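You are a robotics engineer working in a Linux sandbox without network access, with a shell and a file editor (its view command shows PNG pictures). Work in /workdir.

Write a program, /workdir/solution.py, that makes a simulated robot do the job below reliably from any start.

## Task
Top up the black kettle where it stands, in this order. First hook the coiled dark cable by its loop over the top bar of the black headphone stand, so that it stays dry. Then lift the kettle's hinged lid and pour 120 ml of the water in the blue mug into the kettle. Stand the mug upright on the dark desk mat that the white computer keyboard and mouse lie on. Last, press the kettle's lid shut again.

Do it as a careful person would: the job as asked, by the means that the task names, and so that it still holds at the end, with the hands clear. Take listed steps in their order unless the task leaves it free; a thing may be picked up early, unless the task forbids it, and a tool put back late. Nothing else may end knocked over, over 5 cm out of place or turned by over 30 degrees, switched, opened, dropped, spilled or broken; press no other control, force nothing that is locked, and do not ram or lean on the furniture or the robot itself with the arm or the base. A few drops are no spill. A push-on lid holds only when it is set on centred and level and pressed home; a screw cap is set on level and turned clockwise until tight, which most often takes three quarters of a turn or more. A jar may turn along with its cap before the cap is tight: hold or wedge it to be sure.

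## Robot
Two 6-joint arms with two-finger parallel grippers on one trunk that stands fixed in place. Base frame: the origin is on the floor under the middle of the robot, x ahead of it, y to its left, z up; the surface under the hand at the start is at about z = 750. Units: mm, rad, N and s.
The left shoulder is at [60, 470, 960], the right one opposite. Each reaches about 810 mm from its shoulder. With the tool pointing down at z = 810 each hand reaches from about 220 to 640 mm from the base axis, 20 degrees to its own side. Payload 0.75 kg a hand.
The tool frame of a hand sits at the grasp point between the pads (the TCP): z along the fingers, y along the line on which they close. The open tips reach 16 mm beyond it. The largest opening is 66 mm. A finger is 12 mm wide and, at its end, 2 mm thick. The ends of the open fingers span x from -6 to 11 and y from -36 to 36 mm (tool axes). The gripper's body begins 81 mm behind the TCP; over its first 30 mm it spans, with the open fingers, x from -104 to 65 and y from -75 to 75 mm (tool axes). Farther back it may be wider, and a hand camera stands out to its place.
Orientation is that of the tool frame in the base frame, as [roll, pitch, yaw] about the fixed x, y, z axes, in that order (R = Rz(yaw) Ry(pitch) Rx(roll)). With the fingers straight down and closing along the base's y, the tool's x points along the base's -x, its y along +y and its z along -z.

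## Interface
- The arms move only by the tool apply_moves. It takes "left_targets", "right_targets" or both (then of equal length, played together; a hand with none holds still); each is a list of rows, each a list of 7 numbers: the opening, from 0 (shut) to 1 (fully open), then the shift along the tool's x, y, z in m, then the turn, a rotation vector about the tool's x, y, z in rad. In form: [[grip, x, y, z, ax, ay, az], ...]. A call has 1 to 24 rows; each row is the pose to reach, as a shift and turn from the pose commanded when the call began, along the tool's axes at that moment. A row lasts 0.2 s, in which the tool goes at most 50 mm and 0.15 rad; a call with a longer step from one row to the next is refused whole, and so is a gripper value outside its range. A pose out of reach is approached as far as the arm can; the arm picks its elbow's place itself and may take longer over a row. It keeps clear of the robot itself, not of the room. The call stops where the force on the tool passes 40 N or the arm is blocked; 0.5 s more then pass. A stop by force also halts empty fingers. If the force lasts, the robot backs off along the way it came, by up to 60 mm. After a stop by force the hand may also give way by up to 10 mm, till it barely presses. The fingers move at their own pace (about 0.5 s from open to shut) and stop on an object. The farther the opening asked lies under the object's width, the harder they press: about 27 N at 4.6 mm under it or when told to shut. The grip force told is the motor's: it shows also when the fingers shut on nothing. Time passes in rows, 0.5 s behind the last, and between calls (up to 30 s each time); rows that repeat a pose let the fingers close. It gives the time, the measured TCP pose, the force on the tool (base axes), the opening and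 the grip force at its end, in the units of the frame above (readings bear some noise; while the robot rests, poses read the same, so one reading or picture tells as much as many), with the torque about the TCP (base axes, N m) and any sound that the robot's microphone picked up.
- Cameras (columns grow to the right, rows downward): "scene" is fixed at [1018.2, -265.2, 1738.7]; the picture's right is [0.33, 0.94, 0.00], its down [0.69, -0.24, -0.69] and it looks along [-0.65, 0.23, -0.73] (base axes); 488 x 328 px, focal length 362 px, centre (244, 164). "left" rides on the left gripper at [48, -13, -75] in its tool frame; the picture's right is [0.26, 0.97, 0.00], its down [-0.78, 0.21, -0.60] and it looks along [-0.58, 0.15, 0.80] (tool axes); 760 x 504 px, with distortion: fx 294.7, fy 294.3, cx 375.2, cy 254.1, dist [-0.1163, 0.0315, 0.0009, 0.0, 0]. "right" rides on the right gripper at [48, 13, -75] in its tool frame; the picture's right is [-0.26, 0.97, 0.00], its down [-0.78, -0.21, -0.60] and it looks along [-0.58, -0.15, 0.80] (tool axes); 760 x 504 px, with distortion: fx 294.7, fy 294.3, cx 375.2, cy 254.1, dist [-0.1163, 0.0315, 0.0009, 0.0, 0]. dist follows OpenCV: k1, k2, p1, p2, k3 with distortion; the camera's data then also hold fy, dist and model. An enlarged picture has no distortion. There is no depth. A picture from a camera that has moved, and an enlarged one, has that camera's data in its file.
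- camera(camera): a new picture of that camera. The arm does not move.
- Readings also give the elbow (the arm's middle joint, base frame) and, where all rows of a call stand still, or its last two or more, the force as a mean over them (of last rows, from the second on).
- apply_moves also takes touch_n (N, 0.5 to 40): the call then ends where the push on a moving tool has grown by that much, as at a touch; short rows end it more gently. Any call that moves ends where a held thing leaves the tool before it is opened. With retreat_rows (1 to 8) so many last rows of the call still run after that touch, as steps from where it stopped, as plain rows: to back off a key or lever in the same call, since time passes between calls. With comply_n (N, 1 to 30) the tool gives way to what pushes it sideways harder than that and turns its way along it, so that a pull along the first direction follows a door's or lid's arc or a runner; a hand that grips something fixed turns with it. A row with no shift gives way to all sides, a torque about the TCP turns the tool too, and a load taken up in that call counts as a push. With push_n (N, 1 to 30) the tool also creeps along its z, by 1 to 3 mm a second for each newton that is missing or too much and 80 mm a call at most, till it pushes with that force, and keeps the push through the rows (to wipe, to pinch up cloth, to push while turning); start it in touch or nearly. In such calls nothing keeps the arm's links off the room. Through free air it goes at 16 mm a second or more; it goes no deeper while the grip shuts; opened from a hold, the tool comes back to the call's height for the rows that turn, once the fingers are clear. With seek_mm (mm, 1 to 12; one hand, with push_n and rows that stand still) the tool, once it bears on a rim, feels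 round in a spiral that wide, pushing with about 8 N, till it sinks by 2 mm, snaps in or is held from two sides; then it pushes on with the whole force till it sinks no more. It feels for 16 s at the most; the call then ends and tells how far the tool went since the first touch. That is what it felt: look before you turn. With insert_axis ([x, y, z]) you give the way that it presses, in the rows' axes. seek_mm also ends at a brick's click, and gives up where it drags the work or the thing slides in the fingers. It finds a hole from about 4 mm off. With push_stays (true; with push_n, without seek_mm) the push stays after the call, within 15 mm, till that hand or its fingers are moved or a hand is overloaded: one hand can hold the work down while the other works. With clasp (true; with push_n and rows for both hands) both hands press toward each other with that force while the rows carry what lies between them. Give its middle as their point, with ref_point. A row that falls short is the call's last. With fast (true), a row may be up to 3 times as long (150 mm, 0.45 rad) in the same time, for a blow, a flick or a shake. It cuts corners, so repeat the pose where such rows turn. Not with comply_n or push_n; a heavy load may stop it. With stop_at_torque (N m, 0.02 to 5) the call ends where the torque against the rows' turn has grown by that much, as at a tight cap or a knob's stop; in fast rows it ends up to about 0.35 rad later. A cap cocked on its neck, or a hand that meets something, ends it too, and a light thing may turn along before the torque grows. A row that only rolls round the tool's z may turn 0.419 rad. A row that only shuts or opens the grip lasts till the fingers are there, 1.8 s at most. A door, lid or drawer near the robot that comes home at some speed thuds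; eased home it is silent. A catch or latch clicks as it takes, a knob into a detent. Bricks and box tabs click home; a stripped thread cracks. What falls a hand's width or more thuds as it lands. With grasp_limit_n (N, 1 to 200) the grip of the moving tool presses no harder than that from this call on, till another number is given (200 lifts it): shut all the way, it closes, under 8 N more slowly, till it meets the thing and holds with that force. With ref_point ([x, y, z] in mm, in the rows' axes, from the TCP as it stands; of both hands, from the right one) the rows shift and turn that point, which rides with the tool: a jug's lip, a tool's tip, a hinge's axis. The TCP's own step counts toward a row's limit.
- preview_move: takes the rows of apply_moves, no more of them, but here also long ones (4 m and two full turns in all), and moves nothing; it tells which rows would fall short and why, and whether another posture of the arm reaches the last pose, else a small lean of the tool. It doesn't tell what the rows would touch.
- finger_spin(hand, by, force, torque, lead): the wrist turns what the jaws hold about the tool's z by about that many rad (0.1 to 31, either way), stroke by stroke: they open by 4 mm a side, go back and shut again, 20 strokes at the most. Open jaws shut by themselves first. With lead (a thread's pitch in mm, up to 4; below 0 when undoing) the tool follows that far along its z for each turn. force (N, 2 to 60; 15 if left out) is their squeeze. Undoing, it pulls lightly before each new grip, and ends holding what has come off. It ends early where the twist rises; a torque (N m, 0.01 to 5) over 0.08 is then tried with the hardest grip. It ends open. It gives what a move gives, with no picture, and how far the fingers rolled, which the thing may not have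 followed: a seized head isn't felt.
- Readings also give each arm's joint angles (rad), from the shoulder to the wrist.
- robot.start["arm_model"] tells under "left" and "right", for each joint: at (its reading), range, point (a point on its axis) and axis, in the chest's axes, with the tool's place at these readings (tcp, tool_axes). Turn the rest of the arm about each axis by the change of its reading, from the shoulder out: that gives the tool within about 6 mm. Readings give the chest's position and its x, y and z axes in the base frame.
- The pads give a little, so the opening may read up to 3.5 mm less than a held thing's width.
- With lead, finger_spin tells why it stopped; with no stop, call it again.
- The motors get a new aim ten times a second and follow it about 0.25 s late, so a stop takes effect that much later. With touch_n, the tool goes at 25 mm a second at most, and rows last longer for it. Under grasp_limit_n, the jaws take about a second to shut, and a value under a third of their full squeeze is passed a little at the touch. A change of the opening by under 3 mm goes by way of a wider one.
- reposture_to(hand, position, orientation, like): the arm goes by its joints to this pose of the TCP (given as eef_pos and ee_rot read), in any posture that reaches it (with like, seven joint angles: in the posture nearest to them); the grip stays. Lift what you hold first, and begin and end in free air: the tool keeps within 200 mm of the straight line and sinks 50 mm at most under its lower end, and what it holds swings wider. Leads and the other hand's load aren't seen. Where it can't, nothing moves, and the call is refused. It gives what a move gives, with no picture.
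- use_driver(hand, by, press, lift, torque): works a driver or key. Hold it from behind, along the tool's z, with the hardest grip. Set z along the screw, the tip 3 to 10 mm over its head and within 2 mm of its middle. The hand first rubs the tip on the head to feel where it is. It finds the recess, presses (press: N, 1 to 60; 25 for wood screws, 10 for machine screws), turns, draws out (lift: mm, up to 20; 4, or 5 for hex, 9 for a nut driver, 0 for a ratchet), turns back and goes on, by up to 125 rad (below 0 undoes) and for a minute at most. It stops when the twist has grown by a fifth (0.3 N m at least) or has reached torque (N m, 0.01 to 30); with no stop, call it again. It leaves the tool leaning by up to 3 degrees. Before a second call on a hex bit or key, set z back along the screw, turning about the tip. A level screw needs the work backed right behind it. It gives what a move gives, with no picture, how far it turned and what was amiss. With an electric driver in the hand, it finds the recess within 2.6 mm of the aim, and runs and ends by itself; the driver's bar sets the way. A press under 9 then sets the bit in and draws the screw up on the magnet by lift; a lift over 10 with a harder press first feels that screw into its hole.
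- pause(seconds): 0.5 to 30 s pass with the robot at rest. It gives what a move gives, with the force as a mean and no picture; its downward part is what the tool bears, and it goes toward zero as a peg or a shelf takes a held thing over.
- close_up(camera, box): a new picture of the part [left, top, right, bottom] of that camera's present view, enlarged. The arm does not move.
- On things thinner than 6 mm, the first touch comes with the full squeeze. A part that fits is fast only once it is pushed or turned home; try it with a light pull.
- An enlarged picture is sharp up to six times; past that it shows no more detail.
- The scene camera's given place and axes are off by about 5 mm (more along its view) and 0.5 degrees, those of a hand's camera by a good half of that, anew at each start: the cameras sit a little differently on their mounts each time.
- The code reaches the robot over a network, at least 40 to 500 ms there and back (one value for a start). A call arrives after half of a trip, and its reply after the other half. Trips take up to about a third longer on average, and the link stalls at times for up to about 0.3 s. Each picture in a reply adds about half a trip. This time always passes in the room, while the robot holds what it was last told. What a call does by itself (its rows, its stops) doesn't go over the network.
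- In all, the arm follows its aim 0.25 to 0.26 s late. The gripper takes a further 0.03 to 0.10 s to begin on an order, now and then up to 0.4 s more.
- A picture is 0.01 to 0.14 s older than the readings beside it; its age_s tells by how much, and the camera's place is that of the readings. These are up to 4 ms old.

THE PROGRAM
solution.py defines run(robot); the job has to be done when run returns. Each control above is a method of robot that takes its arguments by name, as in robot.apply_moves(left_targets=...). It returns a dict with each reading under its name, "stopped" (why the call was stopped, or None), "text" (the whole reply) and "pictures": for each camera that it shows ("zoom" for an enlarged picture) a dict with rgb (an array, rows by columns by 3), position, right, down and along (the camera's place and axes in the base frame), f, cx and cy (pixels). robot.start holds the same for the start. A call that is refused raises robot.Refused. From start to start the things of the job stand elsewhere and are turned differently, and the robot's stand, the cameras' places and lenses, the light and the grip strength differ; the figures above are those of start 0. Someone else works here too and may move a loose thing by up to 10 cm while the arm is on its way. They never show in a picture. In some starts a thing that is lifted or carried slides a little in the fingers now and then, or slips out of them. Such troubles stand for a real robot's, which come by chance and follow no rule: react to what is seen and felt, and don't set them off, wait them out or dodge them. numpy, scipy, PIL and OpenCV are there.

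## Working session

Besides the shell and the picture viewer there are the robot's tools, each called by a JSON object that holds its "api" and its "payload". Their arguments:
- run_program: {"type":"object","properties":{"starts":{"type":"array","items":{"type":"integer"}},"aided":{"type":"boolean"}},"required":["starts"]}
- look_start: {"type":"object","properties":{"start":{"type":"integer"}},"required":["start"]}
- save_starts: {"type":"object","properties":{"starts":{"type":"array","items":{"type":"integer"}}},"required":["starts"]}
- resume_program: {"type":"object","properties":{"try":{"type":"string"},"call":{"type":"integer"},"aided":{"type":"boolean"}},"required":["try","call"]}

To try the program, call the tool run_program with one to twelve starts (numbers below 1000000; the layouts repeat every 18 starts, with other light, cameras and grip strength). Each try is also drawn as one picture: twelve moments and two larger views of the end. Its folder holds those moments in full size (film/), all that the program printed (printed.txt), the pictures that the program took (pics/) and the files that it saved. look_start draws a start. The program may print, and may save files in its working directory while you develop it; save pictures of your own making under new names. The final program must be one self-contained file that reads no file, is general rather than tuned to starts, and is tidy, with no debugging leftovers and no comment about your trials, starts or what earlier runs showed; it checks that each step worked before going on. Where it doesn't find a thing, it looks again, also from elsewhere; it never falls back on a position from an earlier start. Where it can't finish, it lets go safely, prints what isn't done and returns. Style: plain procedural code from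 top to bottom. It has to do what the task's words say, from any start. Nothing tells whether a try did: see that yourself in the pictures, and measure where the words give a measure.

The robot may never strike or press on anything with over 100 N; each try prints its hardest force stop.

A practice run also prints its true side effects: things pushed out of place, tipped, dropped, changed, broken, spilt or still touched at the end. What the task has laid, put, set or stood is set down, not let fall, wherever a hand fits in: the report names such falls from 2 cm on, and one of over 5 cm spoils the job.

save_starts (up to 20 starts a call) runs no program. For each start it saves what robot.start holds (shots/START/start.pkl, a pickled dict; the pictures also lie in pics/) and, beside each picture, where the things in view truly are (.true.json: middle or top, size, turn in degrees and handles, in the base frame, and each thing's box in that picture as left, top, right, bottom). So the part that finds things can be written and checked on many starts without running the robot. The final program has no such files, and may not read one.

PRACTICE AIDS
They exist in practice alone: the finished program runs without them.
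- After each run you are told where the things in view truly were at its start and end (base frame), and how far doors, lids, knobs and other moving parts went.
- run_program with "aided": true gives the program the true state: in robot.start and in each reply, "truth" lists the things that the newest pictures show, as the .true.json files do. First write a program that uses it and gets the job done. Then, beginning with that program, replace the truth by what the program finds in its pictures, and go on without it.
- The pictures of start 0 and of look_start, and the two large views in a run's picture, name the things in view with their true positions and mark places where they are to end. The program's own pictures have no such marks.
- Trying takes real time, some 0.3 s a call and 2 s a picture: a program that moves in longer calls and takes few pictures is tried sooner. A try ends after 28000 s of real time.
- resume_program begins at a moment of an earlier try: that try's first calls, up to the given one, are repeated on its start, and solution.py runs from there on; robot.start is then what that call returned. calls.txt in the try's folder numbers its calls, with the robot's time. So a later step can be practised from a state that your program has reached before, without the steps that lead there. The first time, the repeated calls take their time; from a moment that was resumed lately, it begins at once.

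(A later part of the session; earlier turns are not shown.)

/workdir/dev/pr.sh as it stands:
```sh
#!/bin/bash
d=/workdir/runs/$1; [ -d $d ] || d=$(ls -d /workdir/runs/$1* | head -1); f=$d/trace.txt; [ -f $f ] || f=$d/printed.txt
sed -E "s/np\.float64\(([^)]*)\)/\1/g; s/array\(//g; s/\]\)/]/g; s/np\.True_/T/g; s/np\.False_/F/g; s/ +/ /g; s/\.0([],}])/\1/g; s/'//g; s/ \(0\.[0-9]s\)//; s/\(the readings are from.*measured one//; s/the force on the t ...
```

```bash
cd /workdir/dev; cat p3_things.py
```

```text
# ---------------------------------------------------------------- shapes of the things
# Each has its origin on the desk under its axis. Its x points to the kettle's or the mug's handle, to the
# tip of the stand's bar or to the cable's plugs.

def spaced(corners, step):
    """Points along a polyline and its directions there."""
    corners = np.array(corners, float)
    length = np.r_[0, np.cumsum(np.linalg.norm(np.diff(corners, axis=0), axis=1))]
    marks = (np.arange(int(length[-1] / step) + 1) + 0.5) * length[-1] / (int(length[-1] / step) + 1)
    ahead, behind = (np.column_stack([np.interp(marks + d, length, c) for c in corners.T]) for d in (0.3, -0.3))
    return (ahead + behind) / 2, unit(ahead - behind)


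def arc(radius, z, first=0, last=360):
    return radius * heading(np.linspace(first, last, 61) * DEG) + z * Z


def make_shape(edges=(), rods=(), cones=(), circles=(), guards=(), step=6.0):
    """edges: polylines; rods: (polyline, radius); cones: (x, lower z, its radius, upper z, its radius);
    circles: (radius, z) to search by; guards: rods that only serve for keeping clear."""
    lines = [spaced(edge, step) for edge in edges] + [np.zeros((2, 0, 3))]
    tubes = [np.column_stack([*spaced(line, step)]) for line, _ in rods]
    tubes = [np.column_stack([t, np.tile([radius, 0], (len(t), 1))]) for t, (_, radius) in zip(tubes, rods)]
    for x, z0, r0, z1, r1 in cones:
        if z1 - z0 > 25:
            at, way = spaced([(x, 0, z0), (x, 0, z1)], step)
            tubes.append(np.column_stack([at, way, np.interp(at[:, 2], (z0, z1), (r0, r1)), np.full(len(at), (r1 - r0) / (z1 - z0))]))
    points, tubes = np.vstack([p for p, _ in lines]), np.vstack(tubes + [np.zeros((0, 8))])
    extent = np.vstack([points, tubes[:, :3]])
    middle = (extent.min(0) + extent.max(0)) / 2
    return SimpleNamespace(
        points=points, ways=np.vstack([d for _, d in lines]), cones=cones, circles=circles, tubes=tubes,
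        middle=middle, size=np.linalg.norm(extent - middle, axis=1).max() + 25,
        rods=[(np.array(a, float), np.array(b, float), r) for line, r in (*rods, *guards) for a, b in zip(line, line[1:])])


MUG_RADIUS, MUG_HEIGHT, MUG_BORE, MUG_FLOOR = 39.0, 95.0, 34.3, 6.0
EAR = [([(41, y, 76), (50, y, 80), (60, y, 76), (68, y, 66), (71, y, 54), (68, y, 40), (60, y, 27), (50, y, 20), (41, y, 16)], 4)
       for y in (-3, 3)]
HANDLE = make_shape(rods=EAR, step=4.0)
MUG = make_shape(
    edges=[arc(MUG_RADIUS - 1.2, MUG_HEIGHT - 0.4), arc(MUG_RADIUS - 1, 1)], cones=[(0, 0, MUG_RADIUS, MUG_HEIGHT - 1, MUG_RADIUS)],
    rods=EAR, circles=[(MUG_RADIUS - 1.2, MUG_HEIGHT)], step=4.0)

RIM, RIM_RADIUS, HINGE, KNOB, LID_OPEN = 196.0, 59.0, np.array([62.0, 0, 199]), np.array([-13.0, 0, 221]), 82 * DEG
SPOUT = [(-30, 51, RIM), (-46, 35, RIM), (-60, 19, RIM), (-72, 8, RIM), (-77, 0, RIM)]
KETTLE = make_shape(
    edges=[arc(RIM_RADIUS, RIM, -120, 120), SPOUT, SPOUT * np.array([1, -1, 1]), arc(77, 4)],
    cones=[(0, 0, 78, RIM - 2, RIM_RADIUS), (-45, 170, 20, RIM - 2, 30)],
    rods=[([(66, 0, 174), (100, 0, 173), (117, 0, 166), (126, 0, 150), (129, 0, 70), (122, 0, 52), (105, 0, 43), (78, 0, 42)], 11.5),
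          ([(40, -69, 22), (55, -95, 22)], 8)],
    circles=[(RIM_RADIUS, RIM), (77, 4)])
LID = make_shape(
    edges=[arc(57.5, 200, -133, 133), [(-39, -41, 200), (-39, 41, 200)], arc(11, KNOB[2]) + KNOB[0] * X],
    cones=[(7, 188, 44, 204, 48), (KNOB[0], 205, 5, 225, 11)], step=4.0,
    guards=[([*arc(53, 198, -133, 133)[::10], (-36, -39, 198)], 7)])
LID_KNOB = make_shape(edges=[arc(11, KNOB[2]) + KNOB[0] * X], cones=LID.cones[1:], step=2.0)

BAR, BAR_RADIUS, POST, BEND, TIP = 262.0, 8.0, -36.0, 52.0, np.array([66.0, 0, 272])
STAND = make_shape(
    edges=[arc(65, 8)], cones=[(0, 0, 65, 8, 65)], circles=[(65, 8)],
    rods=[([(POST, 0, 12), (POST, 0, BAR - 8)], 6.5), ([(POST + 4, 0, BAR), (BEND, 0, BAR), TIP], BAR_RADIUS)], step=5.0)

COIL, COIL_HALF, COIL_Z = 29.5, 5.0, 6.0
CABLE = make_shape(
    edges=[[(53, y, 6), (85, y, 5)] for y in (17.5, 6.5, -8.5, -15.5)] + [[(86, 7, 5), (86, 17, 5)], [(86, -9, 5), (86, -15, 5)]],
    rods=[([tuple(p) for p in arc(COIL, COIL_Z)[::3]], COIL_HALF), ([(36, 15, 4), (42, 12, 4), (52, 12, 4)], 1.3),
          ([(35, -15, 4), (42, -12, 4), (52, -12, 4)], 1.3)],
    circles=[(COIL - COIL_HALF, COIL_Z), (COIL + COIL_HALF, COIL_Z)], step=3.0)
LOOP = make_shape(rods=[(arc(COIL - 1, 0)[::3], COIL_HALF - 1)], step=3.0)
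SHAPES = {"kettle": KETTLE, "mug": MUG, "stand": STAND, "cable": CABLE, "lid": LID}


def lid_pose(kettle, angle):
    return kettle @ shift(HINGE) @ turn(Y, angle) @ shift(-HINGE)


def distance_to(shape, points):
    """Signed distance of points, in a shape's own axes, from its solids."""
    nearest = np.full(points.shape[:-1], 1e4)
    for x, z0, r0, z1, r1 in shape.cones:
        z = points[..., 2]
        side = np.hypot(points[..., 0] - x, points[..., 1]) - np.interp(z, (z0, z1), (r0, r1))
        end = np.maximum(z0 - z, z - z1)
        nearest = np.minimum(nearest, np.where((side > 0) & (end > 0), np.hypot(side, end), np.maximum(side, end)))
    for a, b, radius in shape.rods:
        along = np.clip((points - a) @ (b - a) / ((b - a) @ (b - a)), 0, 1)
        nearest = np.minimum(nearest, np.linalg.norm(points - a - along[..., None] * (b - a), axis=-1) - radius)
    return nearest


def behind_cones(shape, points, eye):
    """Whether a shape's thick parts hide points from an eye, all in its own axes."""
    steps = np.array([3, 6, 10, 15, 22, 30, 45, 60, 80, 100, 125, 150, 180, 220, 260, 300, 350.0])
    steps = np.minimum(steps, np.linalg.norm(eye - points, axis=1)[:, None])
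    along = points[:, None] + steps[..., None] * unit(eye - points)[:, None]
    return (distance_to(SimpleNamespace(cones=shape.cones, rods=()), along) < -1.0).any(1)


# A finger as two convex solids: faces (a, b, c, d) with a x + b y + c z + d < 0 inside, and y counted outward from its pad.
FINGER_SOLIDS = np.array([[[0, -1, -0.075, 1.2], [0, 1, 0.39, -8.2], [0, 0, 1, -16], [-1, 0, 0.33, -10.3], [1, 0.38, 0.33, -13], [0, 0, -1, -49]],
                          [[0, -1, -0.075, 1.2], [0, 1, 0, -26], [0, 0, 1, 45], [-1, 0, 0, -30], [1, 0, 0, -24], [0, 0, -1, -72]]])


def behind_balls(balls, points, eye):
    """Whether balls hide points from an eye."""
    sight, toward = unit(eye - points)[..., None, :], balls[..., None, :, :3] - points[..., None, :]
    along = (toward * sight).sum(-1)
    return (((toward ** 2).sum(-1) - along ** 2 < balls[..., None, :, 3] ** 2)
            & (along > 0) & (along < np.linalg.norm(eye - points, axis=-1)[..., None])).any(-1)


def behind_robot(view, points):
    hidden = behind_balls(view.screen, points, view.pose[:3, 3])
    return hidden if view.camera == "scene" else hidden | behind_fingers(view, points)


def behind_fingers(view, points):
    hidden = np.zeros(len(points), bool)
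    local = placed(inverse(view.tool), np.vstack([view.pose[:3, 3], points]))
    for side, faces in product((-1, 1), FINGER_SOLIDS):
        outside = (local * [1, side, 1] - view.width / 2 * Y) @ faces[:, :3].T + faces[:, 3] - 2.0
        slope = outside[1:] - outside[0]
        cross = -outside[0] / np.where(np.abs(slope) < 1e-9, 1e-9, slope)
        hidden |= np.where(slope < 0, cross, 0).max(1) < np.where(slope >= 0, cross, 1).min(1).clip(max=1)
    return hidden


def outline(shape, eye):
    """Points and directions of the edges that a shape shows to an eye, in its own axes."""
    at, way, radius, slope = shape.tubes[:, :3], shape.tubes[:, 3:6], shape.tubes[:, 6], shape.tubes[:, 7]
    height = ((eye - at) * way).sum(1)
    toward = eye - at - height[:, None] * way
    cosine = (radius + slope * height) / np.maximum(np.linalg.norm(toward, axis=1), 1e-6)
    keep = (np.abs(cosine) < 0.95) & (np.abs(height) < 8 * np.linalg.norm(toward, axis=1))
    points, ways = [shape.points], [shape.ways]
    for side in (-1, 1):
        sine = side * np.sqrt(1 - np.minimum(cosine ** 2, 1))
        out = cosine[:, None] * unit(toward) + sine[:, None] * np.cross(way, unit(toward))
        points.append((at + radius[:, None] * out)[keep])
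        ways.append((way + slope[:, None] * out)[keep])
    points, ways = np.vstack(points), np.vstack(ways)
    shown = ~behind_cones(shape, points, eye)
    return points[shown], ways[shown]


def visible_outline(view, shape, pose, blockers=()):
    """The outline's points in view: in the shape's axes, as pixels, and the edge's normal there."""
    eye = view.pose[None, :3, 3]
    points, ways = outline(shape, placed(inverse(pose), eye)[0])
    base = placed(pose, points)
    pixels, seen = project(view, base)
    seen &= ~behind_robot(view, base)
    for other, at in blockers:
        seen &= ~behind_cones(other, placed(inverse(at), base), placed(inverse(at), eye)[0])
    along = unit(project(view, placed(pose, points + 0.5 * ways))[0] - pixels)
    return points[seen], pixels[seen], along[seen][:, ::-1] * [-1, 1]


# ---------------------------------------------------------------- finding the things

def tensor(rgb, sigma):
    """Strength and doubled direction of the colour edges of a picture."""
    shade = blur(np.log(rgb.astype(np.float32) + 8), sigma)
    gx, gy = (cv2.Sobel(shade, cv2.CV_32F, *order, scale=1 / 8) for order in ((1, 0), (0, 1)))
    return np.dstack([(gx * gx + gy * gy).mean(-1), (gx * gx - gy * gy).mean(-1), (2 * gx * gy).mean(-1)])


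def edges_of(view):
    if "edges" not in view.cache:
        view.cache["edges"] = tensor(view.rgb, 0.9)
    return view.cache["edges"]


def lined_up(edges, normals):
    """From -1 to 1: how well clear edges have these normals."""
    nx, ny = normals[..., 0], normals[..., 1]
    return (edges[..., 1] * (nx * nx - ny * ny) + edges[..., 2] * 2 * nx * ny) / (edges[..., 0] + 0.014 ** 2)


def support(views, parts, blockers=(), slack=1.0):
    """Share of the outlines of (shape, pose) parts that the views show as edges, give or take `slack` mm."""
    total, count = 0.0, 0
    for view, (shape, pose) in product(views, parts):
        points, pixels, normals = visible_outline(view, shape, pose, blockers)
        if len(points):
            size = slack * view.f / np.linalg.norm(placed(pose, points) - view.pose[:3, 3], axis=1)
            across = pixels[:, None] + (size[:, None] * np.linspace(-1, 1, 5))[..., None] * normals[:, None]
            total += (np.maximum(lined_up(sample(edges_of(view), across), normals[:, None]), 0) ** 3).max(1).sum()
            count += len(points)
    return total / (count + 30)


def edge_matches(view, shape, pose, reach, blockers):
    """Outline points with the likeliest edge within `reach` mm: points, edge pixels, normals, mm for a pixel."""
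    points, pixels, normals = visible_outline(view, shape, pose, blockers)
    if not len(points):
        return points, pixels, normals, np.zeros(0)
    size = np.linalg.norm(placed(pose, points) - view.pose[:3, 3], axis=1) / view.f
    steps = np.linspace(-1, 1, 2 * int(np.clip(reach / np.median(size), 4, 40)) + 1)
    offsets = np.maximum(reach / size, 2.5)[:, None] * steps
    edges = sample(edges_of(view), pixels[:, None] + offsets[..., None] * normals[:, None])
    strength = np.sqrt(edges[..., 0])
    worth = np.maximum(lined_up(edges, normals[:, None]), 0) ** 3 * strength ** 0.4 * np.exp(-steps ** 2)
    worth[:, 1:-1] *= (strength[:, 1:-1] >= strength[:, :-2]) & (strength[:, 1:-1] >= strength[:, 2:])
    rows, best = np.arange(len(points)), worth[:, 1:-1].argmax(1) + 1
    fine = peak_offset(strength[rows, best - 1], strength[rows, best], strength[rows, best + 1]).clip(-1, 1)
    found = pixels + (offsets[rows, best] + fine * (offsets[:, 1] - offsets[:, 0]))[:, None] * normals
    keep = worth[rows, best] > 0.015
    return points[keep], found[keep], normals[keep], size[keep]


# The mug's rounded lip and foot: the ring's radius and height, the rounding's radius and the angle up to which it is blue.
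MUG_LIP, MUG_FOOT, MUG_TAPER = (36.75, 92.7, 2.3, 60 * DEG), (32.5, 5.5, 5.5, 86 * DEG), 0.012


def mug_edges(eye):
    """The mug's outline for an eye, in its own axes: points, directions, ways across, and where blue lies behind and white ahead."""
    out, edges = heading(np.arange(0, 360, 3) * DEG), []
    for up, (ring, height, rounding, glaze) in ((1, MUG_LIP), (-1, MUG_FOOT)):
        toward = wrap(np.arctan2(up * (eye[2] - height), out @ eye - ring) - glaze)
        span = np.arccos(np.minimum(rounding / np.hypot(eye[2] - height, out @ eye - ring), 1))
        angle = glaze + np.clip(0, toward - span, toward + span)
        shown = (angle > 0) & ((angle <= glaze) | (up > 0 and eye[2] > MUG_HEIGHT + 0.1 * np.linalg.norm(eye)))
        normal, side = np.cos(angle)[:, None] * out + up * np.sin(angle)[:, None] * Z, np.sign(glaze - angle)
        across = up * np.cross(normal, np.cross(Z, out)) * (side == 0)[:, None] + side[:, None] * normal
        edges.append(np.column_stack([ring * out + height * Z + rounding * normal, np.cross(Z, out), across, side >= 0, side <= 0])[shown])
    if np.hypot(*eye[:2]) > 1.2 * MUG_RADIUS:
        for side in heading(np.arctan2(eye[1], eye[0]) + np.array([-1, 1]) * np.arccos(MUG_RADIUS / np.hypot(*eye[:2]))):
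            edges.append([(*(MUG_RADIUS - MUG_TAPER * (MUG_LIP[1] - z)) * side[:2], z, *Z, *side, 1, 0) for z in range(8, 90, 2)])
    return np.split(np.vstack(edges), [3, 6, 9, 10], axis=1)


def blue_and_white(view):
    if "colours" not in view.cache:
        colour = blur(view.rgb, 0.8)
        view.cache["colours"] = np.dstack([colour[..., 2] - colour[..., 0], 0.5 * colour[..., 0]]) / (blur(colour.mean(-1), 12) + 12)[..., None]
    return view.cache["colours"]


def mug_matches(view, shape, pose, reach, blockers):
    """Like edge_matches, for the borders of the mug's blue outside and of its white rim."""
    points, ways, outward, blue, white = mug_edges(placed(inverse(pose), view.pose[None, :3, 3])[0])
    pixels, seen = project(view, placed(pose, points))
    normals = unit(project(view, placed(pose, points + 0.5 * ways))[0] - pixels)[:, ::-1] * [-1, 1]
    normals *= np.sign((normals * (project(view, placed(pose, points + 0.5 * outward))[0] - pixels)).sum(1, keepdims=True))
    size = np.linalg.norm(placed(pose, points) - view.pose[:3, 3], axis=1) / view.f
    steps = np.linspace(-1, 1, 121)
    across = pixels[:, None] + (np.maximum(reach / size, 5)[:, None] * steps)[..., None] * normals[:, None]
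    behind, ahead = (sample(blue_and_white(view), across + d * normals[:, None]) for d in (-1.5, 1.5))
    fall = (blue * (behind - ahead)[..., 0] * (behind[..., 0] > 0.03) + white * (ahead - behind)[..., 1] * (ahead[..., 0] < 0.15))
    rows, best = np.arange(len(points)), (fall * np.exp(-0.7 * steps ** 2)).argmax(1)
    keep = seen & (fall[rows, best] > 0.12) & ~behind_robot(view, placed(pose, points))
    return points[keep], across[rows, best][keep], normals[keep], size[keep]


def fit_outline(views, parts_at, spread, reaches, blockers=(), matcher=edge_matches):
    """The unknowns x for which the (shape, pose) parts of parts_at(x) lie on the views' edges."""
    x = np.zeros(len(spread))
    for reach in reaches:
        found = [(view, k, *matcher(view, shape, pose, reach, blockers))
                 for view, (k, (shape, pose)) in product(views, enumerate(parts_at(x)))]

        def errors(x):
            parts = parts_at(x)
            return np.concatenate([((project(view, placed(parts[k][1], points))[0] - pixels) * normals).sum(1) * size / 2
                                   for view, k, points, pixels, normals, size in found])
        x = least_squares(errors, x, spread, reach / 8, 3)
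    return x


def parts_of(w, name, pose):
    parts = [(SHAPES[name], pose)]
    return parts + [(LID, lid_pose(pose, w.lid))] if name == "kettle" else parts


def blockers_for(w, name):
    return [(SHAPES[other], pose) for other, pose in w.things.items() if other != name and other in ("kettle", "mug")]


def fit_standing(w, name, views, pose, reaches, spread=(20, 20, 0.01, 0.4)):
    """Fits the place and the turn of a thing that stands upright."""
    def moved(x):
        return shift(x[:3]) @ pose @ turn(Z, x[3])
    return moved(fit_outline(views, lambda x: parts_of(w, name, moved(x)), spread, reaches, blockers_for(w, name)))


def fit_mug(view, mug, reaches, tilts, axis=X):
    """Fits the mug's place and tilt to a view; also gives the shares of its rim and of its whole outline that show.
    tilts: about how far it may tilt around a base axis, and across that."""
    def moved(x):
        return mug @ shift(0, 0, 85) @ twist(np.r_[x[0] * around + x[1] * np.cross(Z, around), x[2:]]) @ shift(0, 0, -85)
    around = unit(axis @ mug[:3, :3] * [1, 1, 0])
    pose = moved(fit_outline([view], lambda x: [(MUG, moved(x))], [*tilts, 10, 10, 10], reaches, matcher=mug_matches))
    points, pixels, normals, size = mug_matches(view, MUG, pose, 1.5, ())
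    close = np.abs(((project(view, placed(pose, points))[0] - pixels) * normals).sum(1) * size) < 0.7
    return pose, np.sum(close & (points[:, 2] > MUG_LIP[1])) / 120, close.sum() / 260


def by_handle(view, mug):
    """The mug's pose, turned about its axis to where a view shows its handle, if it does."""
    angles = np.arange(-30, 31, 2) * DEG
    worth = np.array([support([view], [(HANDLE, pose)], [(MUG, mug)]) for pose in mug @ turn(Z, angles)]) - 0.1 * angles ** 2
    return mug @ turn(Z, angles[worth.argmax()]) if worth.max() > np.median(worth) + 0.09 else mug


def circle_votes(views, circles, grid):
    """For each point of a desk grid, how clearly the views show level circles around it."""
    votes = 0
    for radius, z in circles:
        span = np.arange(-int(radius / CELL) - 4, int(radius / CELL) + 5) * CELL
        dy, dx = np.meshgrid(span, span, indexing="ij")
        band = np.exp(-0.5 * ((np.hypot(dx, dy) - radius) / 2.0) ** 2) / (dx ** 2 + dy ** 2 + 1)
        field, cover = 0, 0
        for view in views:
            pixels, seen = project(view, grid + z * Z)
            if seen.any():
                edges = tensor(sample(view.rgb, pixels), 0.7)
                seen = ndimage.minimum_filter(seen, 5)
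                field = field + edges[..., 1:] * (seen / (edges[..., 0] + 0.02 ** 2))[..., None]
                cover = cover + seen
        if np.any(cover):
            total = (band * (dx ** 2 + dy ** 2)).sum()
            votes = votes + (cv2.filter2D(field[..., 0], -1, band * (dx ** 2 - dy ** 2) / total)
                             + cv2.filter2D(field[..., 1], -1, band * 2 * dx * dy / total)) / np.sqrt(blur(cover, radius / CELL / 2) + 1)
    return votes + np.zeros(grid.shape[:2])


def blueness(views, pose):
    """Share of the mug's side that shows blue, in the view where it is greatest."""
    best = 0.0
    for view in views:
        facing = np.arctan2(*(view.pose[:3, 3] - pose[:3, 3])[1::-1])
        side = pose[:3, 3] + np.vstack([MUG_RADIUS * heading(facing + np.linspace(-0.7, 0.7, 5)) + z * Z for z in (30, 50, 70)])
        pixels, seen = project(view, side)
        colour = sample(view.rgb, pixels).astype(float)
        best = max(best, np.mean(seen & (colour[:, 2] > 1.3 * colour[:, 0] + 3)))
    return best


def search(w, name, views, near=None, within=140):
    """The likeliest pose of a standing thing in the views and its support; near: only around this point."""
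    grid = PLAN[60:320, 100:-100]
    if near is not None:
        i, j = cell_of(near)
        cells = int((within + 90) / CELL)
        grid = PLAN[max(i - cells, 0):i + cells, max(j - cells, 0):j + cells]
    votes = circle_votes(views, SHAPES[name].circles, grid)
    peaks = (votes == ndimage.maximum_filter(votes, 9)) & (votes > 0)
    if near is not None:
        peaks &= np.linalg.norm((grid - near)[..., :2], axis=-1) < within
    spots = grid[peaks][np.argsort(-votes[peaks])]
    if name == "mug":
        spots = [spot for spot in spots[:12] if blueness(views, shift(spot)) > 0.3]
    blockers, best = blockers_for(w, name), (None, 0.0)
    for spot in spots[:3]:
        seeing = [view for view in views if project(view, spot + np.outer([0, 100, 200], Z))[1].any()]
        seeing = sorted(seeing, key=lambda view: np.linalg.norm(view.pose[:3, 3] - spot) / view.f)[:8]
        turns = shift(spot) @ turn(Z, np.arange(0, 360, 8) * DEG)
        worth = np.array([support(seeing, parts_of(w, name, pose), blockers, 4) for pose in turns])
        tops = np.flatnonzero(worth == ndimage.maximum_filter(worth, 5, mode="wrap"))
        for k in tops[np.argsort(-worth[tops])][:2]:
            pose = fit_standing(w, name, seeing, turns[k], (7, 4, 2.5))
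            best = max(best, (pose, support(seeing, parts_of(w, name, pose), blockers, 1.5)), key=lambda b: b[1])
        if best[1] > 0.6:
            break
    return best


def find_mat(w):
    """The mat shows as a long, thin, dark line with the white keyboard behind it; also maps how far the things on it are."""
    maps, ridge, cover = [], 0, 0
    for view in w.views:
        if view.camera != "scene":
            image, seen = from_above([view])
            seen &= ~behind_fingers(view, PLAN.reshape(-1, 3)).reshape(seen.shape)
            maps.append(np.ma.array(image.mean(-1), mask=~seen)[::2, ::2])
            shade = np.log(image.mean(-1) + 3)
            before, behind = np.roll(shade, 2, 0), np.roll(shade, -2, 0)
            even = ndimage.minimum_filter(seen, 7) & (np.abs(before - behind) < 0.2) & (before < np.log(170))
            ridge, cover = ridge + even * np.clip(np.minimum(before, behind) - shade, 0, 0.15), cover + even
    ridge = blur(ridge / (cover + 1), 0.6)
    yaw, depth = np.meshgrid(np.arange(-15, 15, 0.2) * DEG, np.arange(380, 720, 1.0))
    along = np.arange(-500, 700, 4.0)
    best = np.argmax([ridge[cell_of(d * X + along[:, None] * heading(row + np.pi / 2)[:, None])].mean(-1)
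                      for row, d in zip(yaw, depth[:, 0])])
    inward, edge = heading(yaw.flat[best]), depth.flat[best] * X + DESK * Z
    line = ndimage.median_filter(ridge[cell_of(edge + along[:, None] * np.cross(Z, inward))], 21)
    shown = along[line > max(0.5 * np.percentile(line, 75), 0.012)]
    shade = np.ma.median(np.ma.stack(maps), 0).filled(255).repeat(2, 0).repeat(2, 1)
    inside = (PLAN - edge) @ inward
    white = (blur(shade, 1.5) > 2 * np.median(shade[(np.abs(inside) < 100) & (np.abs(PLAN[..., 1]) < 500)])) & (inside > 0)
    if len(shown) < 100 or white[(inside < MAT_DEPTH) & (PLAN[..., 1] > shown.min())].sum() < 2000:
        return None
    return SimpleNamespace(edge=edge, inward=inward, ends=(shown.min(), shown.max()),
                           clutter=CELL * ndimage.distance_transform_edt(~white & (inside < MAT_DEPTH)))


def water_level(view, mug):
    """Height of the line below which the water takes red from the mug's inside wall; None unless one line stands out."""
    heights = np.arange(12, 80, 0.25)
    wall = MUG_BORE * heading(np.arange(0, 360, 2) * DEG) + heights[:, None, None] * Z
    eye = placed(inverse(mug), view.pose[None, :3, 3])[0]
    mouth = wall + (MUG_HEIGHT - wall[..., 2:]) / (eye[2] - wall[..., 2:]) * (eye - wall)
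    facing = (unit(wall - eye) * unit(wall * [1, 1, 0])).sum(-1)
    points = placed(mug, wall.reshape(-1, 3))
    pixels, seen = project(view, points)
    shown = (seen & ~behind_robot(view, points)).reshape(facing.shape)
    shown &= (np.hypot(mouth[..., 0], mouth[..., 1]) < MUG_BORE - 2) & (facing > 0.3)
    tint = (sample(np.log(blur(view.rgb, 0.8) + 5), pixels) @ [-1, 1, 0]).reshape(facing.shape)
    both, levels = shown[:-6] & shown[6:], heights[3:-3]
    change = (np.clip(tint[:-6] - tint[6:], -0.06, 0.06) * both).sum(1) / (both.sum(1) + 10)
    level = levels[change.argmax()]
    return level if change.max() > max(0.02, 1.4 * change[np.abs(levels - level) > 4].max()) else None
```

```bash
cd /workdir/dev; cat p5_look.py; cat p9_run.py; cat u.py
```

```text
# ---------------------------------------------------------------- choosing poses, and looking again

def grid(*axes):
    """All combinations of angles given in degrees."""
    return [part.ravel() * DEG for part in np.meshgrid(*axes, indexing="ij")]


def ranked(worth, count):
    """Indices of the best few that are possible at all."""
    best = np.argsort(-worth)[:count]
    return best[np.isfinite(worth[best])]


def ease(room, enough):
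    """A cost for too little room: 0 with enough of it, -1 with none, and impossible below that."""
    return np.where(room > 0, -(1 - np.minimum(room / enough, 1)) ** 2, -np.inf)


SURE = 0.45   # the support from which a thing counts as seen


def nearest_arm(w, name):
    return min(w.arms.values(), key=lambda arm: np.linalg.norm(arm.shoulder - w.things[name][:3, 3]))


def other_arm(w, arm):
    return next(other for other in w.arms.values() if other is not arm)


def rest(w, arm):
    if not (travel(w, arm, rest_joints(arm)) or travel(w, arm, rest_joints(arm))):
        raise RuntimeError(f"the {arm.hand} arm finds no way back")


def watch(w, arm, target, distance, elevations=(50, 65, 80), bearings=range(0, 360, 30)):
    """A view of a target by the hand's camera from one of these directions; None if the arm can't get there."""
    bearing, elevation, roll = grid(bearings, elevations, np.arange(0, 360, 30))
    toward = np.cos(elevation)[:, None] * heading(bearing) + np.sin(elevation)[:, None] * Z
    way = unit(distance * Z - w.on_tool[arm.hand][:3, 3])
    askew = shift(0, 0, distance) @ turn(unit(np.cross(way, Z)), np.arccos(way[2])) @ shift(0, 0, -distance)
    q, room = joints_for(arm, aimed(target + distance * toward, target, roll) @ askew)
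    sight = target + np.linspace(65, distance, 7)[:, None] * toward[:, None]
    blocked = behind_balls(in_the_way(other_arm(w, arm), arm.hand), sight[:, -1], target)
    for shape, pose in parts_of(w, "kettle", w.things["kettle"]):
        blocked |= distance_to(shape, placed(inverse(pose), sight)).min(-1) < 22
    worth = ease(room, 15 * DEG) + ease(clearance(w, arm, q) - 15, 25) - 0.15 * np.abs(q - joints_now(arm)).max(-1) - blocked
    for k in ranked(worth, 3):
        if travel(w, arm, q[k], 20 if arm.load else 45):
            return take(w, arm.hand)
    return None


def refit(w, name, view):
    """A thing's pose as a view shows it about where it was; None if it doesn't."""
    pose = fit_standing(w, name, [view], w.things[name], (7, 4, 2.5, 1.5), (8, 8, 2, 0.1))
    if name != "mug":
        return pose if support([view], parts_of(w, name, pose), blockers_for(w, name), 1.5) > SURE else None
    mug, rim, _ = fit_mug(view, pose, (5, 3, 1.5), (0.002, 0.002))
    return by_handle(view, shift(mug[:3, 3] - pose[:3, 3]) @ pose) if rim > 0.3 else None


def from_afar(w, name, beyond=0):
    """The scene camera's enlarged view of a thing's last place, if it has one."""
    return zoom_on(w, "scene", (w.things[name] @ shift(SHAPES[name].middle))[:3, 3], SHAPES[name].size + beyond)


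def confirm(w, name, view):
    """Whether a thing is still about where it was: the hand's view fits it anew, or else the scene camera vouches for it."""
    pose = refit(w, name, view)
    if pose is not None:
        w.things[name] = pose
        return True
    afar = from_afar(w, name)
    pose = refit(w, name, afar) if afar else None
    return pose is not None and np.all(np.less(gap(pose, w.things[name]), (8, 12 * DEG)))


def look_near(w, arm, name):
    """Whether the scene camera or the hand's, which goes round till it sees it, finds a thing near where it was last."""
    near, found = w.things[name][:3, 3], False
    for number, side in enumerate((0, 0, 90, 270, 180, 45, 315)):
        aim = w.things[name][:3, 3] + SHAPES[name].middle[2] * Z + (not found) * 50 * heading(side * DEG)
        bearings = np.arange(0, 360, 30) if number < 3 else side + np.arange(120, 241, 30)
        view = watch(w, arm, aim, 170 + SHAPES[name].size, bearings=bearings) if number else take(w, arm.hand)
        pose, share = search(w, name, [seen for seen in (view, from_afar(w, name, 90)) if seen], near)
        if share > SURE:
            w.things[name], found = pose, True
            if view and support([view], parts_of(w, name, pose), blockers_for(w, name), 1.5) > SURE:
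                break
    return found


def look_for(w, arm, name):
    """Finds a thing anew, near where it was last or else anywhere on the desk."""
    if look_near(w, arm, name):
        return
    rest(w, arm)
    pose, _ = search(w, name, scan_desk(w))
    if pose is not None:
        w.things[name] = pose
    if pose is None or not look_near(w, arm, name):
        raise RuntimeError(f"the {name} can't be found")


def find_things(w):
    """Finds the mat and the things in the survey, and takes further views while anything is missing."""
    spots = [(x, y, DESK + 60) for x in (330, 520) for y in (-380, 280, -120, 60)]
    while True:
        if w.mat is None:
            w.mat = find_mat(w)
            if w.mat:
                calibrate(w)
        for name in ("kettle", "mug", "stand", "cable"):
            if name not in w.things:
                pose, share = search(w, name, w.views)
                if share > SURE:
                    w.things[name] = pose
        missing = [name for name in ("kettle", "mug", "stand", "cable") if name not in w.things] + ["mat"] * (w.mat is None)
        if not missing:
            return
        if not spots:
            raise RuntimeError("can't find the " + " or the ".join(missing))
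        for spot in (spots.pop(0), spots.pop(0)):
            arm = w.arms["left" if spot[1] > 0 else "right"]
            goal = joints_for(arm, aimed(np.array([spot[0] - 60, 0.7 * spot[1] - 110 * arm.side, 1100]), spot, 0.0))[0]
            if not follow(w, arm, joint_line(joints_now(arm), goal), 45):
                w.views.append(take(w, arm.hand))
            follow(w, arm, joint_line(joints_now(arm), rest_joints(arm)), 45)


def close_in(w, arm, name, stages):
    """Takes the hand through poses given in a thing's axes, looking before each whether the thing is still there."""
    if not travel(w, arm, joints_for(arm, w.things[name] @ stages[0])[0]):
        return False
    way = []
    for number, stage in enumerate(stages[1:], 2):
        way.append(tool_now(arm))
        if (not confirm(w, name, take(w, arm.hand))
                or glide(w, arm, w.things[name] @ stage, 10, learn=number < len(stages))
                or gap(tool_now(arm), w.things[name] @ stage)[0] > 9):
            glide(w, arm, way[::-1], 12, learn=False)
            return False
    return True


# ---------------------------------------------------------------- the job

def let_go(w):
    """Sets down whatever is held and takes the hands away."""
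    for arm in w.arms.values():
        try:
            if has(arm, "mug") and arm.width > EMPTY:
                set_mug(w, arm, on_desk(w, arm, 420))
            elif arm.load and arm.width > EMPTY:
                lying = w.things["cable"] @ inverse(arm.load.pose)
                if travel(w, arm, joints_for(arm, shift(0, 0, 70) @ lying)[0]) and not glide(w, arm, lying, 8):
                    grip(w, arm, COIL_OPENING)
                    arm.load = None
                    glide(w, arm, shift(0, 0, 70) @ lying)
            if not arm.load:
                rest(w, arm)
        except (RuntimeError, w.robot.Refused) as error:
            print(f"the {arm.hand} hand stays where it is: {error}")


def run(robot):
    steps = [(survey, None), (find_things, None), (hang_cable, "hang the cable"), (open_lid, "open the lid"),
             (top_up, "pour the water"), (mug_to_mat, "stand the mug on the mat"), (shut_lid, "shut the lid")]
    w = make_world(robot)
    for number, (step, _) in enumerate(steps):
        try:
            step(w)
        except (RuntimeError, robot.Refused) as error:
            print(f"{error}; not done: " + ", ".join(words for _, words in steps[number:] if words))
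            let_go(w)
            return
    print("done")
import pickle, sys, os, glob, time, json
from sol import *
from mont import mont
np.set_printoptions(suppress=True, linewidth=200, precision=3)
def load(run, name='world.pkl'):
    return SimpleNamespace(**pickle.load(open(sorted(glob.glob(f'/workdir/runs/{run}*'))[0] + '/' + name, 'rb')))
def show(ims, cols=2, gamma=0.6, scale=1.0, name='m', labels=None):
    cv2.imwrite(f'/workdir/pics/{name}.png', mont([np.clip(i, 0, 255).astype(np.uint8)[..., ::-1] if i.ndim == 3 else np.clip(i, 0, 255).astype(np.uint8) for i in ims], cols, gamma, scale, labels))
def dots(view, pts, colour=(0, 255, 0), im=None, r=0):
    im = view.rgb.copy() if im is None else im
    px, seen = project(view, np.reshape(pts, (-1, 3)))
    for u, v in px[seen]:
        if r: cv2.circle(im, (int(round(u)), int(round(v))), r, colour, -1)
        else: im[int(round(v)), int(round(u))] = colour
    return im
def plane(view, origin, a, b, ra, rb, res=0.4, tick=20, gamma=0.55):
    """picture on the plane origin + s*a + t*b; s to the right, t up"""
    s = np.arange(ra[0], ra[1], res); t = np.arange(rb[1], rb[0], -res)
    P = origin + s[None, :, None] * a + t[:, None, None] * b
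    px, seen = project(view, P)
    im = (255 * (sample(view.rgb, px) / 255.) ** gamma * seen[..., None]).astype(np.uint8)
    ov = im.copy()
    for v in range(int(np.ceil(ra[0] / tick)) * tick, int(ra[1]), tick):
        x = int(round((v - ra[0]) / res)); cv2.line(ov, (x, 0), (x, len(t)), (0, 255, 255), 1); cv2.putText(im, str(v), (x + 1, len(t) - 3), 0, 0.35, (255, 255, 0), 1)
    for v in range(int(np.ceil(rb[0] / tick)) * tick, int(rb[1]), tick):
        y = int(round((rb[1] - v) / res)); cv2.line(ov, (0, y), (len(s), y), (0, 255, 255), 1); cv2.putText(im, str(v), (1, y - 2), 0, 0.35, (255, 255, 0), 1)
    return cv2.addWeighted(im, 0.8, ov, 0.2, 0)
def true_poses(tr):
    out = {}
    def at(p, yaw): return shift(p[0], p[1], DESK) @ turn(Z, yaw * DEG)
    if 'kettle' in tr:
        out['kettle'] = at(tr['kettle']['centre'], tr['kettle']['yaw']) @ shift(-31.5, 0, 0)
    if 'mug' in tr:
        out['mug'] = at(tr['mug']['centre'], tr['mug']['yaw'])
    if 'coiled cable' in tr:
        out['cable'] = at(tr['coiled cable']['centre'], tr['coiled cable']['yaw'])
    if 'headphone stand top' in tr:
        out['stand'] = at(tr['headphone stand top']['top'], tr['headphone stand top']['yaw'] - 90)
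    return out
def draw(view, parts, blockers=(), gamma=0.6, colour=(0, 255, 0)):
    im = (255 * (view.rgb / 255.) ** gamma).astype(np.uint8)
    for shape, pose in parts:
        for u, v in visible_outline(view, shape, pose, blockers)[1]: cv2.circle(im, (int(round(u)), int(round(v))), 1, colour, -1)
    return im
def xyyaw(p): return np.array([p[0, 3], p[1, 3], np.arctan2(p[1, 0], p[0, 0]) / DEG])
OFF = {'kettle': 0, 'mug': -19, 'stand': -10.5, 'cable': -22}
def truth_of(tr): return {k: p @ shift(OFF[k], 0, 0) for k, p in true_poses(tr).items()}
def at_shot(run, ckpt, call):
    """world as it was at one of the program's pictures"""
    w = load(run, ckpt + '.pkl')
    S = pickle.load(open(sorted(glob.glob(f'/workdir/runs/{run}*'))[0] + '/shots.pkl', 'rb'))
    L = pickle.load(open(sorted(glob.glob(f'/workdir/runs/{run}*'))[0] + '/log.pkl', 'rb'))
    v = next(v for v in S if v.call == call)
    w.things, w.lid = dict(v.things), v.lid
    for h, arm in w.arms.items():
        arm.load = v.loads[h] and SimpleNamespace(name=v.loads[h][0], pose=v.loads[h][1])
        if arm.load: arm.opening = 0
    for e in L[:call + 1]: note(w, e[2])
    return w, v
def run_dir(run): return (glob.glob(f'/workdir/runs/{run}') or sorted(glob.glob(f'/workdir/runs/{run}*')))[0]
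def each_shot(run):
    """(w, view, next view's things, log) at each of a run's pictures"""
    d = run_dir(run)
    ck = [c for c in ('fail', 'shut_lid', 'open_lid', 'hang_cable', 'find_things') if os.path.exists(f'{d}/{c}.pkl')][0]
    w = SimpleNamespace(**pickle.load(open(f'{d}/{ck}.pkl', 'rb')))
    S = pickle.load(open(d + '/shots.pkl', 'rb')); L = pickle.load(open(d + '/log.pkl', 'rb'))
    at = 0
    for k, v in enumerate(S):
        for e in L[at:v.call + 1]: note(w, e[2])
        at = v.call
        w.things, w.lid = dict(v.things), v.lid
        for h, arm in w.arms.items():
            arm.load = v.loads[h] and SimpleNamespace(name=v.loads[h][0], pose=v.loads[h][1])
        v.screen = np.vstack([in_the_way(arm, v.camera) for arm in w.arms.values()])
        yield w, v, S[min(k + 1, len(S) - 1)], L
```

```bash
cd /workdir/dev; ./pr.sh 031_start3 | grep -v -E "fit_mug|refit|travel|watch" | tail -40 | cut -c1-200; cat sh.py; cat moved.py
```

```text
 [97] pourings 150 left -> (-0.64 [72.  -103.5 80. ]) (5.2s)
 [97] settings left -> (-0 [650.2 439.9 -160. ])
 [97] settings left -> (-1.27 [435. 180. 80.])
 [97] settings left -> (-0 [650.2 439.9 -160. ])
 [97] pourings 150 right -> (-0.74 [328.  -132.4 105. ]) (6.0s)
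 [97] settings right -> (-1.25 [265. 90. -120.])
 [97] settings left -> (-3.02 [290. 120. -120.])
 [100] fit_kettle -> (True 0.6 [378.0 -22.5 -5.09] 80.1 {[434 -24 1006] now: 82})
DISPLACE mug [430.1 185.5 -104.8] -> [351.5 186.9 -94.0]
 [103] confirm mug -> (False 0.04 [351.5 186.9 -94.0] 753.2 {[439 202 797] 62 t0})
 [104] glide 12 left -> ([-0.96 0.15 -1.32] F [0.9 -0.9 5] w 44.0)
 [106] search mug -> (False 0 {[439 202 797] 62 t0})
 [109] search mug -> (False 0 {[439 202 797] 62 t0})
 [112] search mug -> (False 0 {[439 202 797] 62 t0})
 [115] search mug -> (False 0 {[439 202 797] 62 t0})
 [118] search mug -> (False 0 {[439 202 797] 62 t0})
 [121] search mug -> (False 0 {[439 202 797] 62 t0})
 [124] search mug -> (False 0 {[439 202 797] 62 t0})
 [131] search mug -> (False 0 {[439 202 797] 62 t0})
Traceback (most recent call last):
 File "solution.py" line 2069 in run
 print(== step); globals()[step](w)
 ~~~~~~~~~~~~~~~^^^
 File "solution.py" line 1918 in top_up
 arm ends = take_to_pour(w tilts)
 ~~~~~~~~~~~~^^^^^^^^^^
 File "solution.py" line 1903 in take_to_pour
 return (arm ends) if take_mug(w arm uses) else (None None)
 ~~~~~~~~^^^^^^^^^^^^^^
 File "solution.py" line 2049 in g
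 r = f(w *a); checkpoint(w name); return r
 File "solution.py" line 2096 in g
 return f(w *a **k)
 File "solution.py" line 1804 in take_mug
 look_for(w arm "mug")
 ~~~~~~~~^^^^^^^^^^^^^^^
 File "solution.py" line 1256 in look_for
 raise RuntimeError(f"the {name} cant be found")
RuntimeError: the mug cant be found
CHECKPOINT fail call 131
#!/usr/bin/env python3
"""sh.py run call... : the program's views with the things drawn in"""
from u import *
def shots(run): return pickle.load(open(sorted(glob.glob(f'/workdir/runs/{run}*'))[0] + '/shots.pkl', 'rb'))
def drawn(v, later=None, gamma=0.6):
    src = later or v
    parts = []
    held = [l[0] for l in src.loads.values() if l]
    for n, p in src.things.items():
        if n not in held: parts.append((SHAPES[n], p))
    if 'kettle' in src.things: parts.append((LID, lid_pose(src.things['kettle'], src.lid)))
    if v.camera != 'scene' and src.loads[v.camera]: parts.append((SHAPES[src.loads[v.camera][0]], v.tool @ src.loads[v.camera][1]))
    im = (255 * (v.rgb / 255.) ** gamma).astype(np.uint8)
    for shape, pose in parts:
        for u_, v_ in visible_outline(v, shape, pose)[1]: im[int(round(v_)), int(round(u_))] = (0, 255, 0)
    return im
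if __name__ == '__main__':
    S = shots(sys.argv[1]); calls = list(map(int, sys.argv[2:]))
    ims = [drawn(v, S[min(k + 1, len(S) - 1)] if os.environ.get('LATER') else None) for k, v in enumerate(S) if v.call in calls]
    n = len(ims)
    show(ims, 2 if n <= 4 else 3, 1.0, 1.0 if n <= 4 else 0.72, labels=[str(v.call) for v in S if v.call in calls])

RANDOM = np.random.default_rng()
SIZES = {'kettle': 95, 'mug': 55, 'stand': 70, 'cable': 45}
def displace(w, name):
    true = w.things[name]
    for _ in range(300):
        pose = shift(RANDOM.uniform(50, 100) * heading(RANDOM.uniform(0, 2 * np.pi))) @ true @ turn(Z, RANDOM.uniform(-0.4, 0.4))
        if (280 < pose[0, 3] < 470 and abs(pose[1, 3]) < 460 and (name != 'kettle' or abs(pose[1, 3]) < 120)
                and all(np.hypot(*(pose - p)[:2, 3]) > SIZES[name] + SIZES[n] + 15 for n, p in w.things.items() if n != name and p[2, 3] < 760)):
            print('DISPLACE', name, xyyaw(true), '->', xyyaw(pose)); w.things[name] = pose
            return
def once(func, name, when=lambda *a: True):
    f, state = globals()[func], [RANDOM.random() < 0.7]
    def g(w, *a, **k):
        if state[0] and when(w, *a):
            state[0] = False; displace(w, name)
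        return f(w, *a, **k)
    globals()[func] = g
once('thread_cable', 'stand')
once('swing_lid', 'kettle', lambda w, last: last > 0.5)
once('gauge', 'mug')
once('take_mug', 'mug')
once('over_kettle', 'kettle')
once('swing_lid', 'kettle', lambda w, last: last < 0.5)
```

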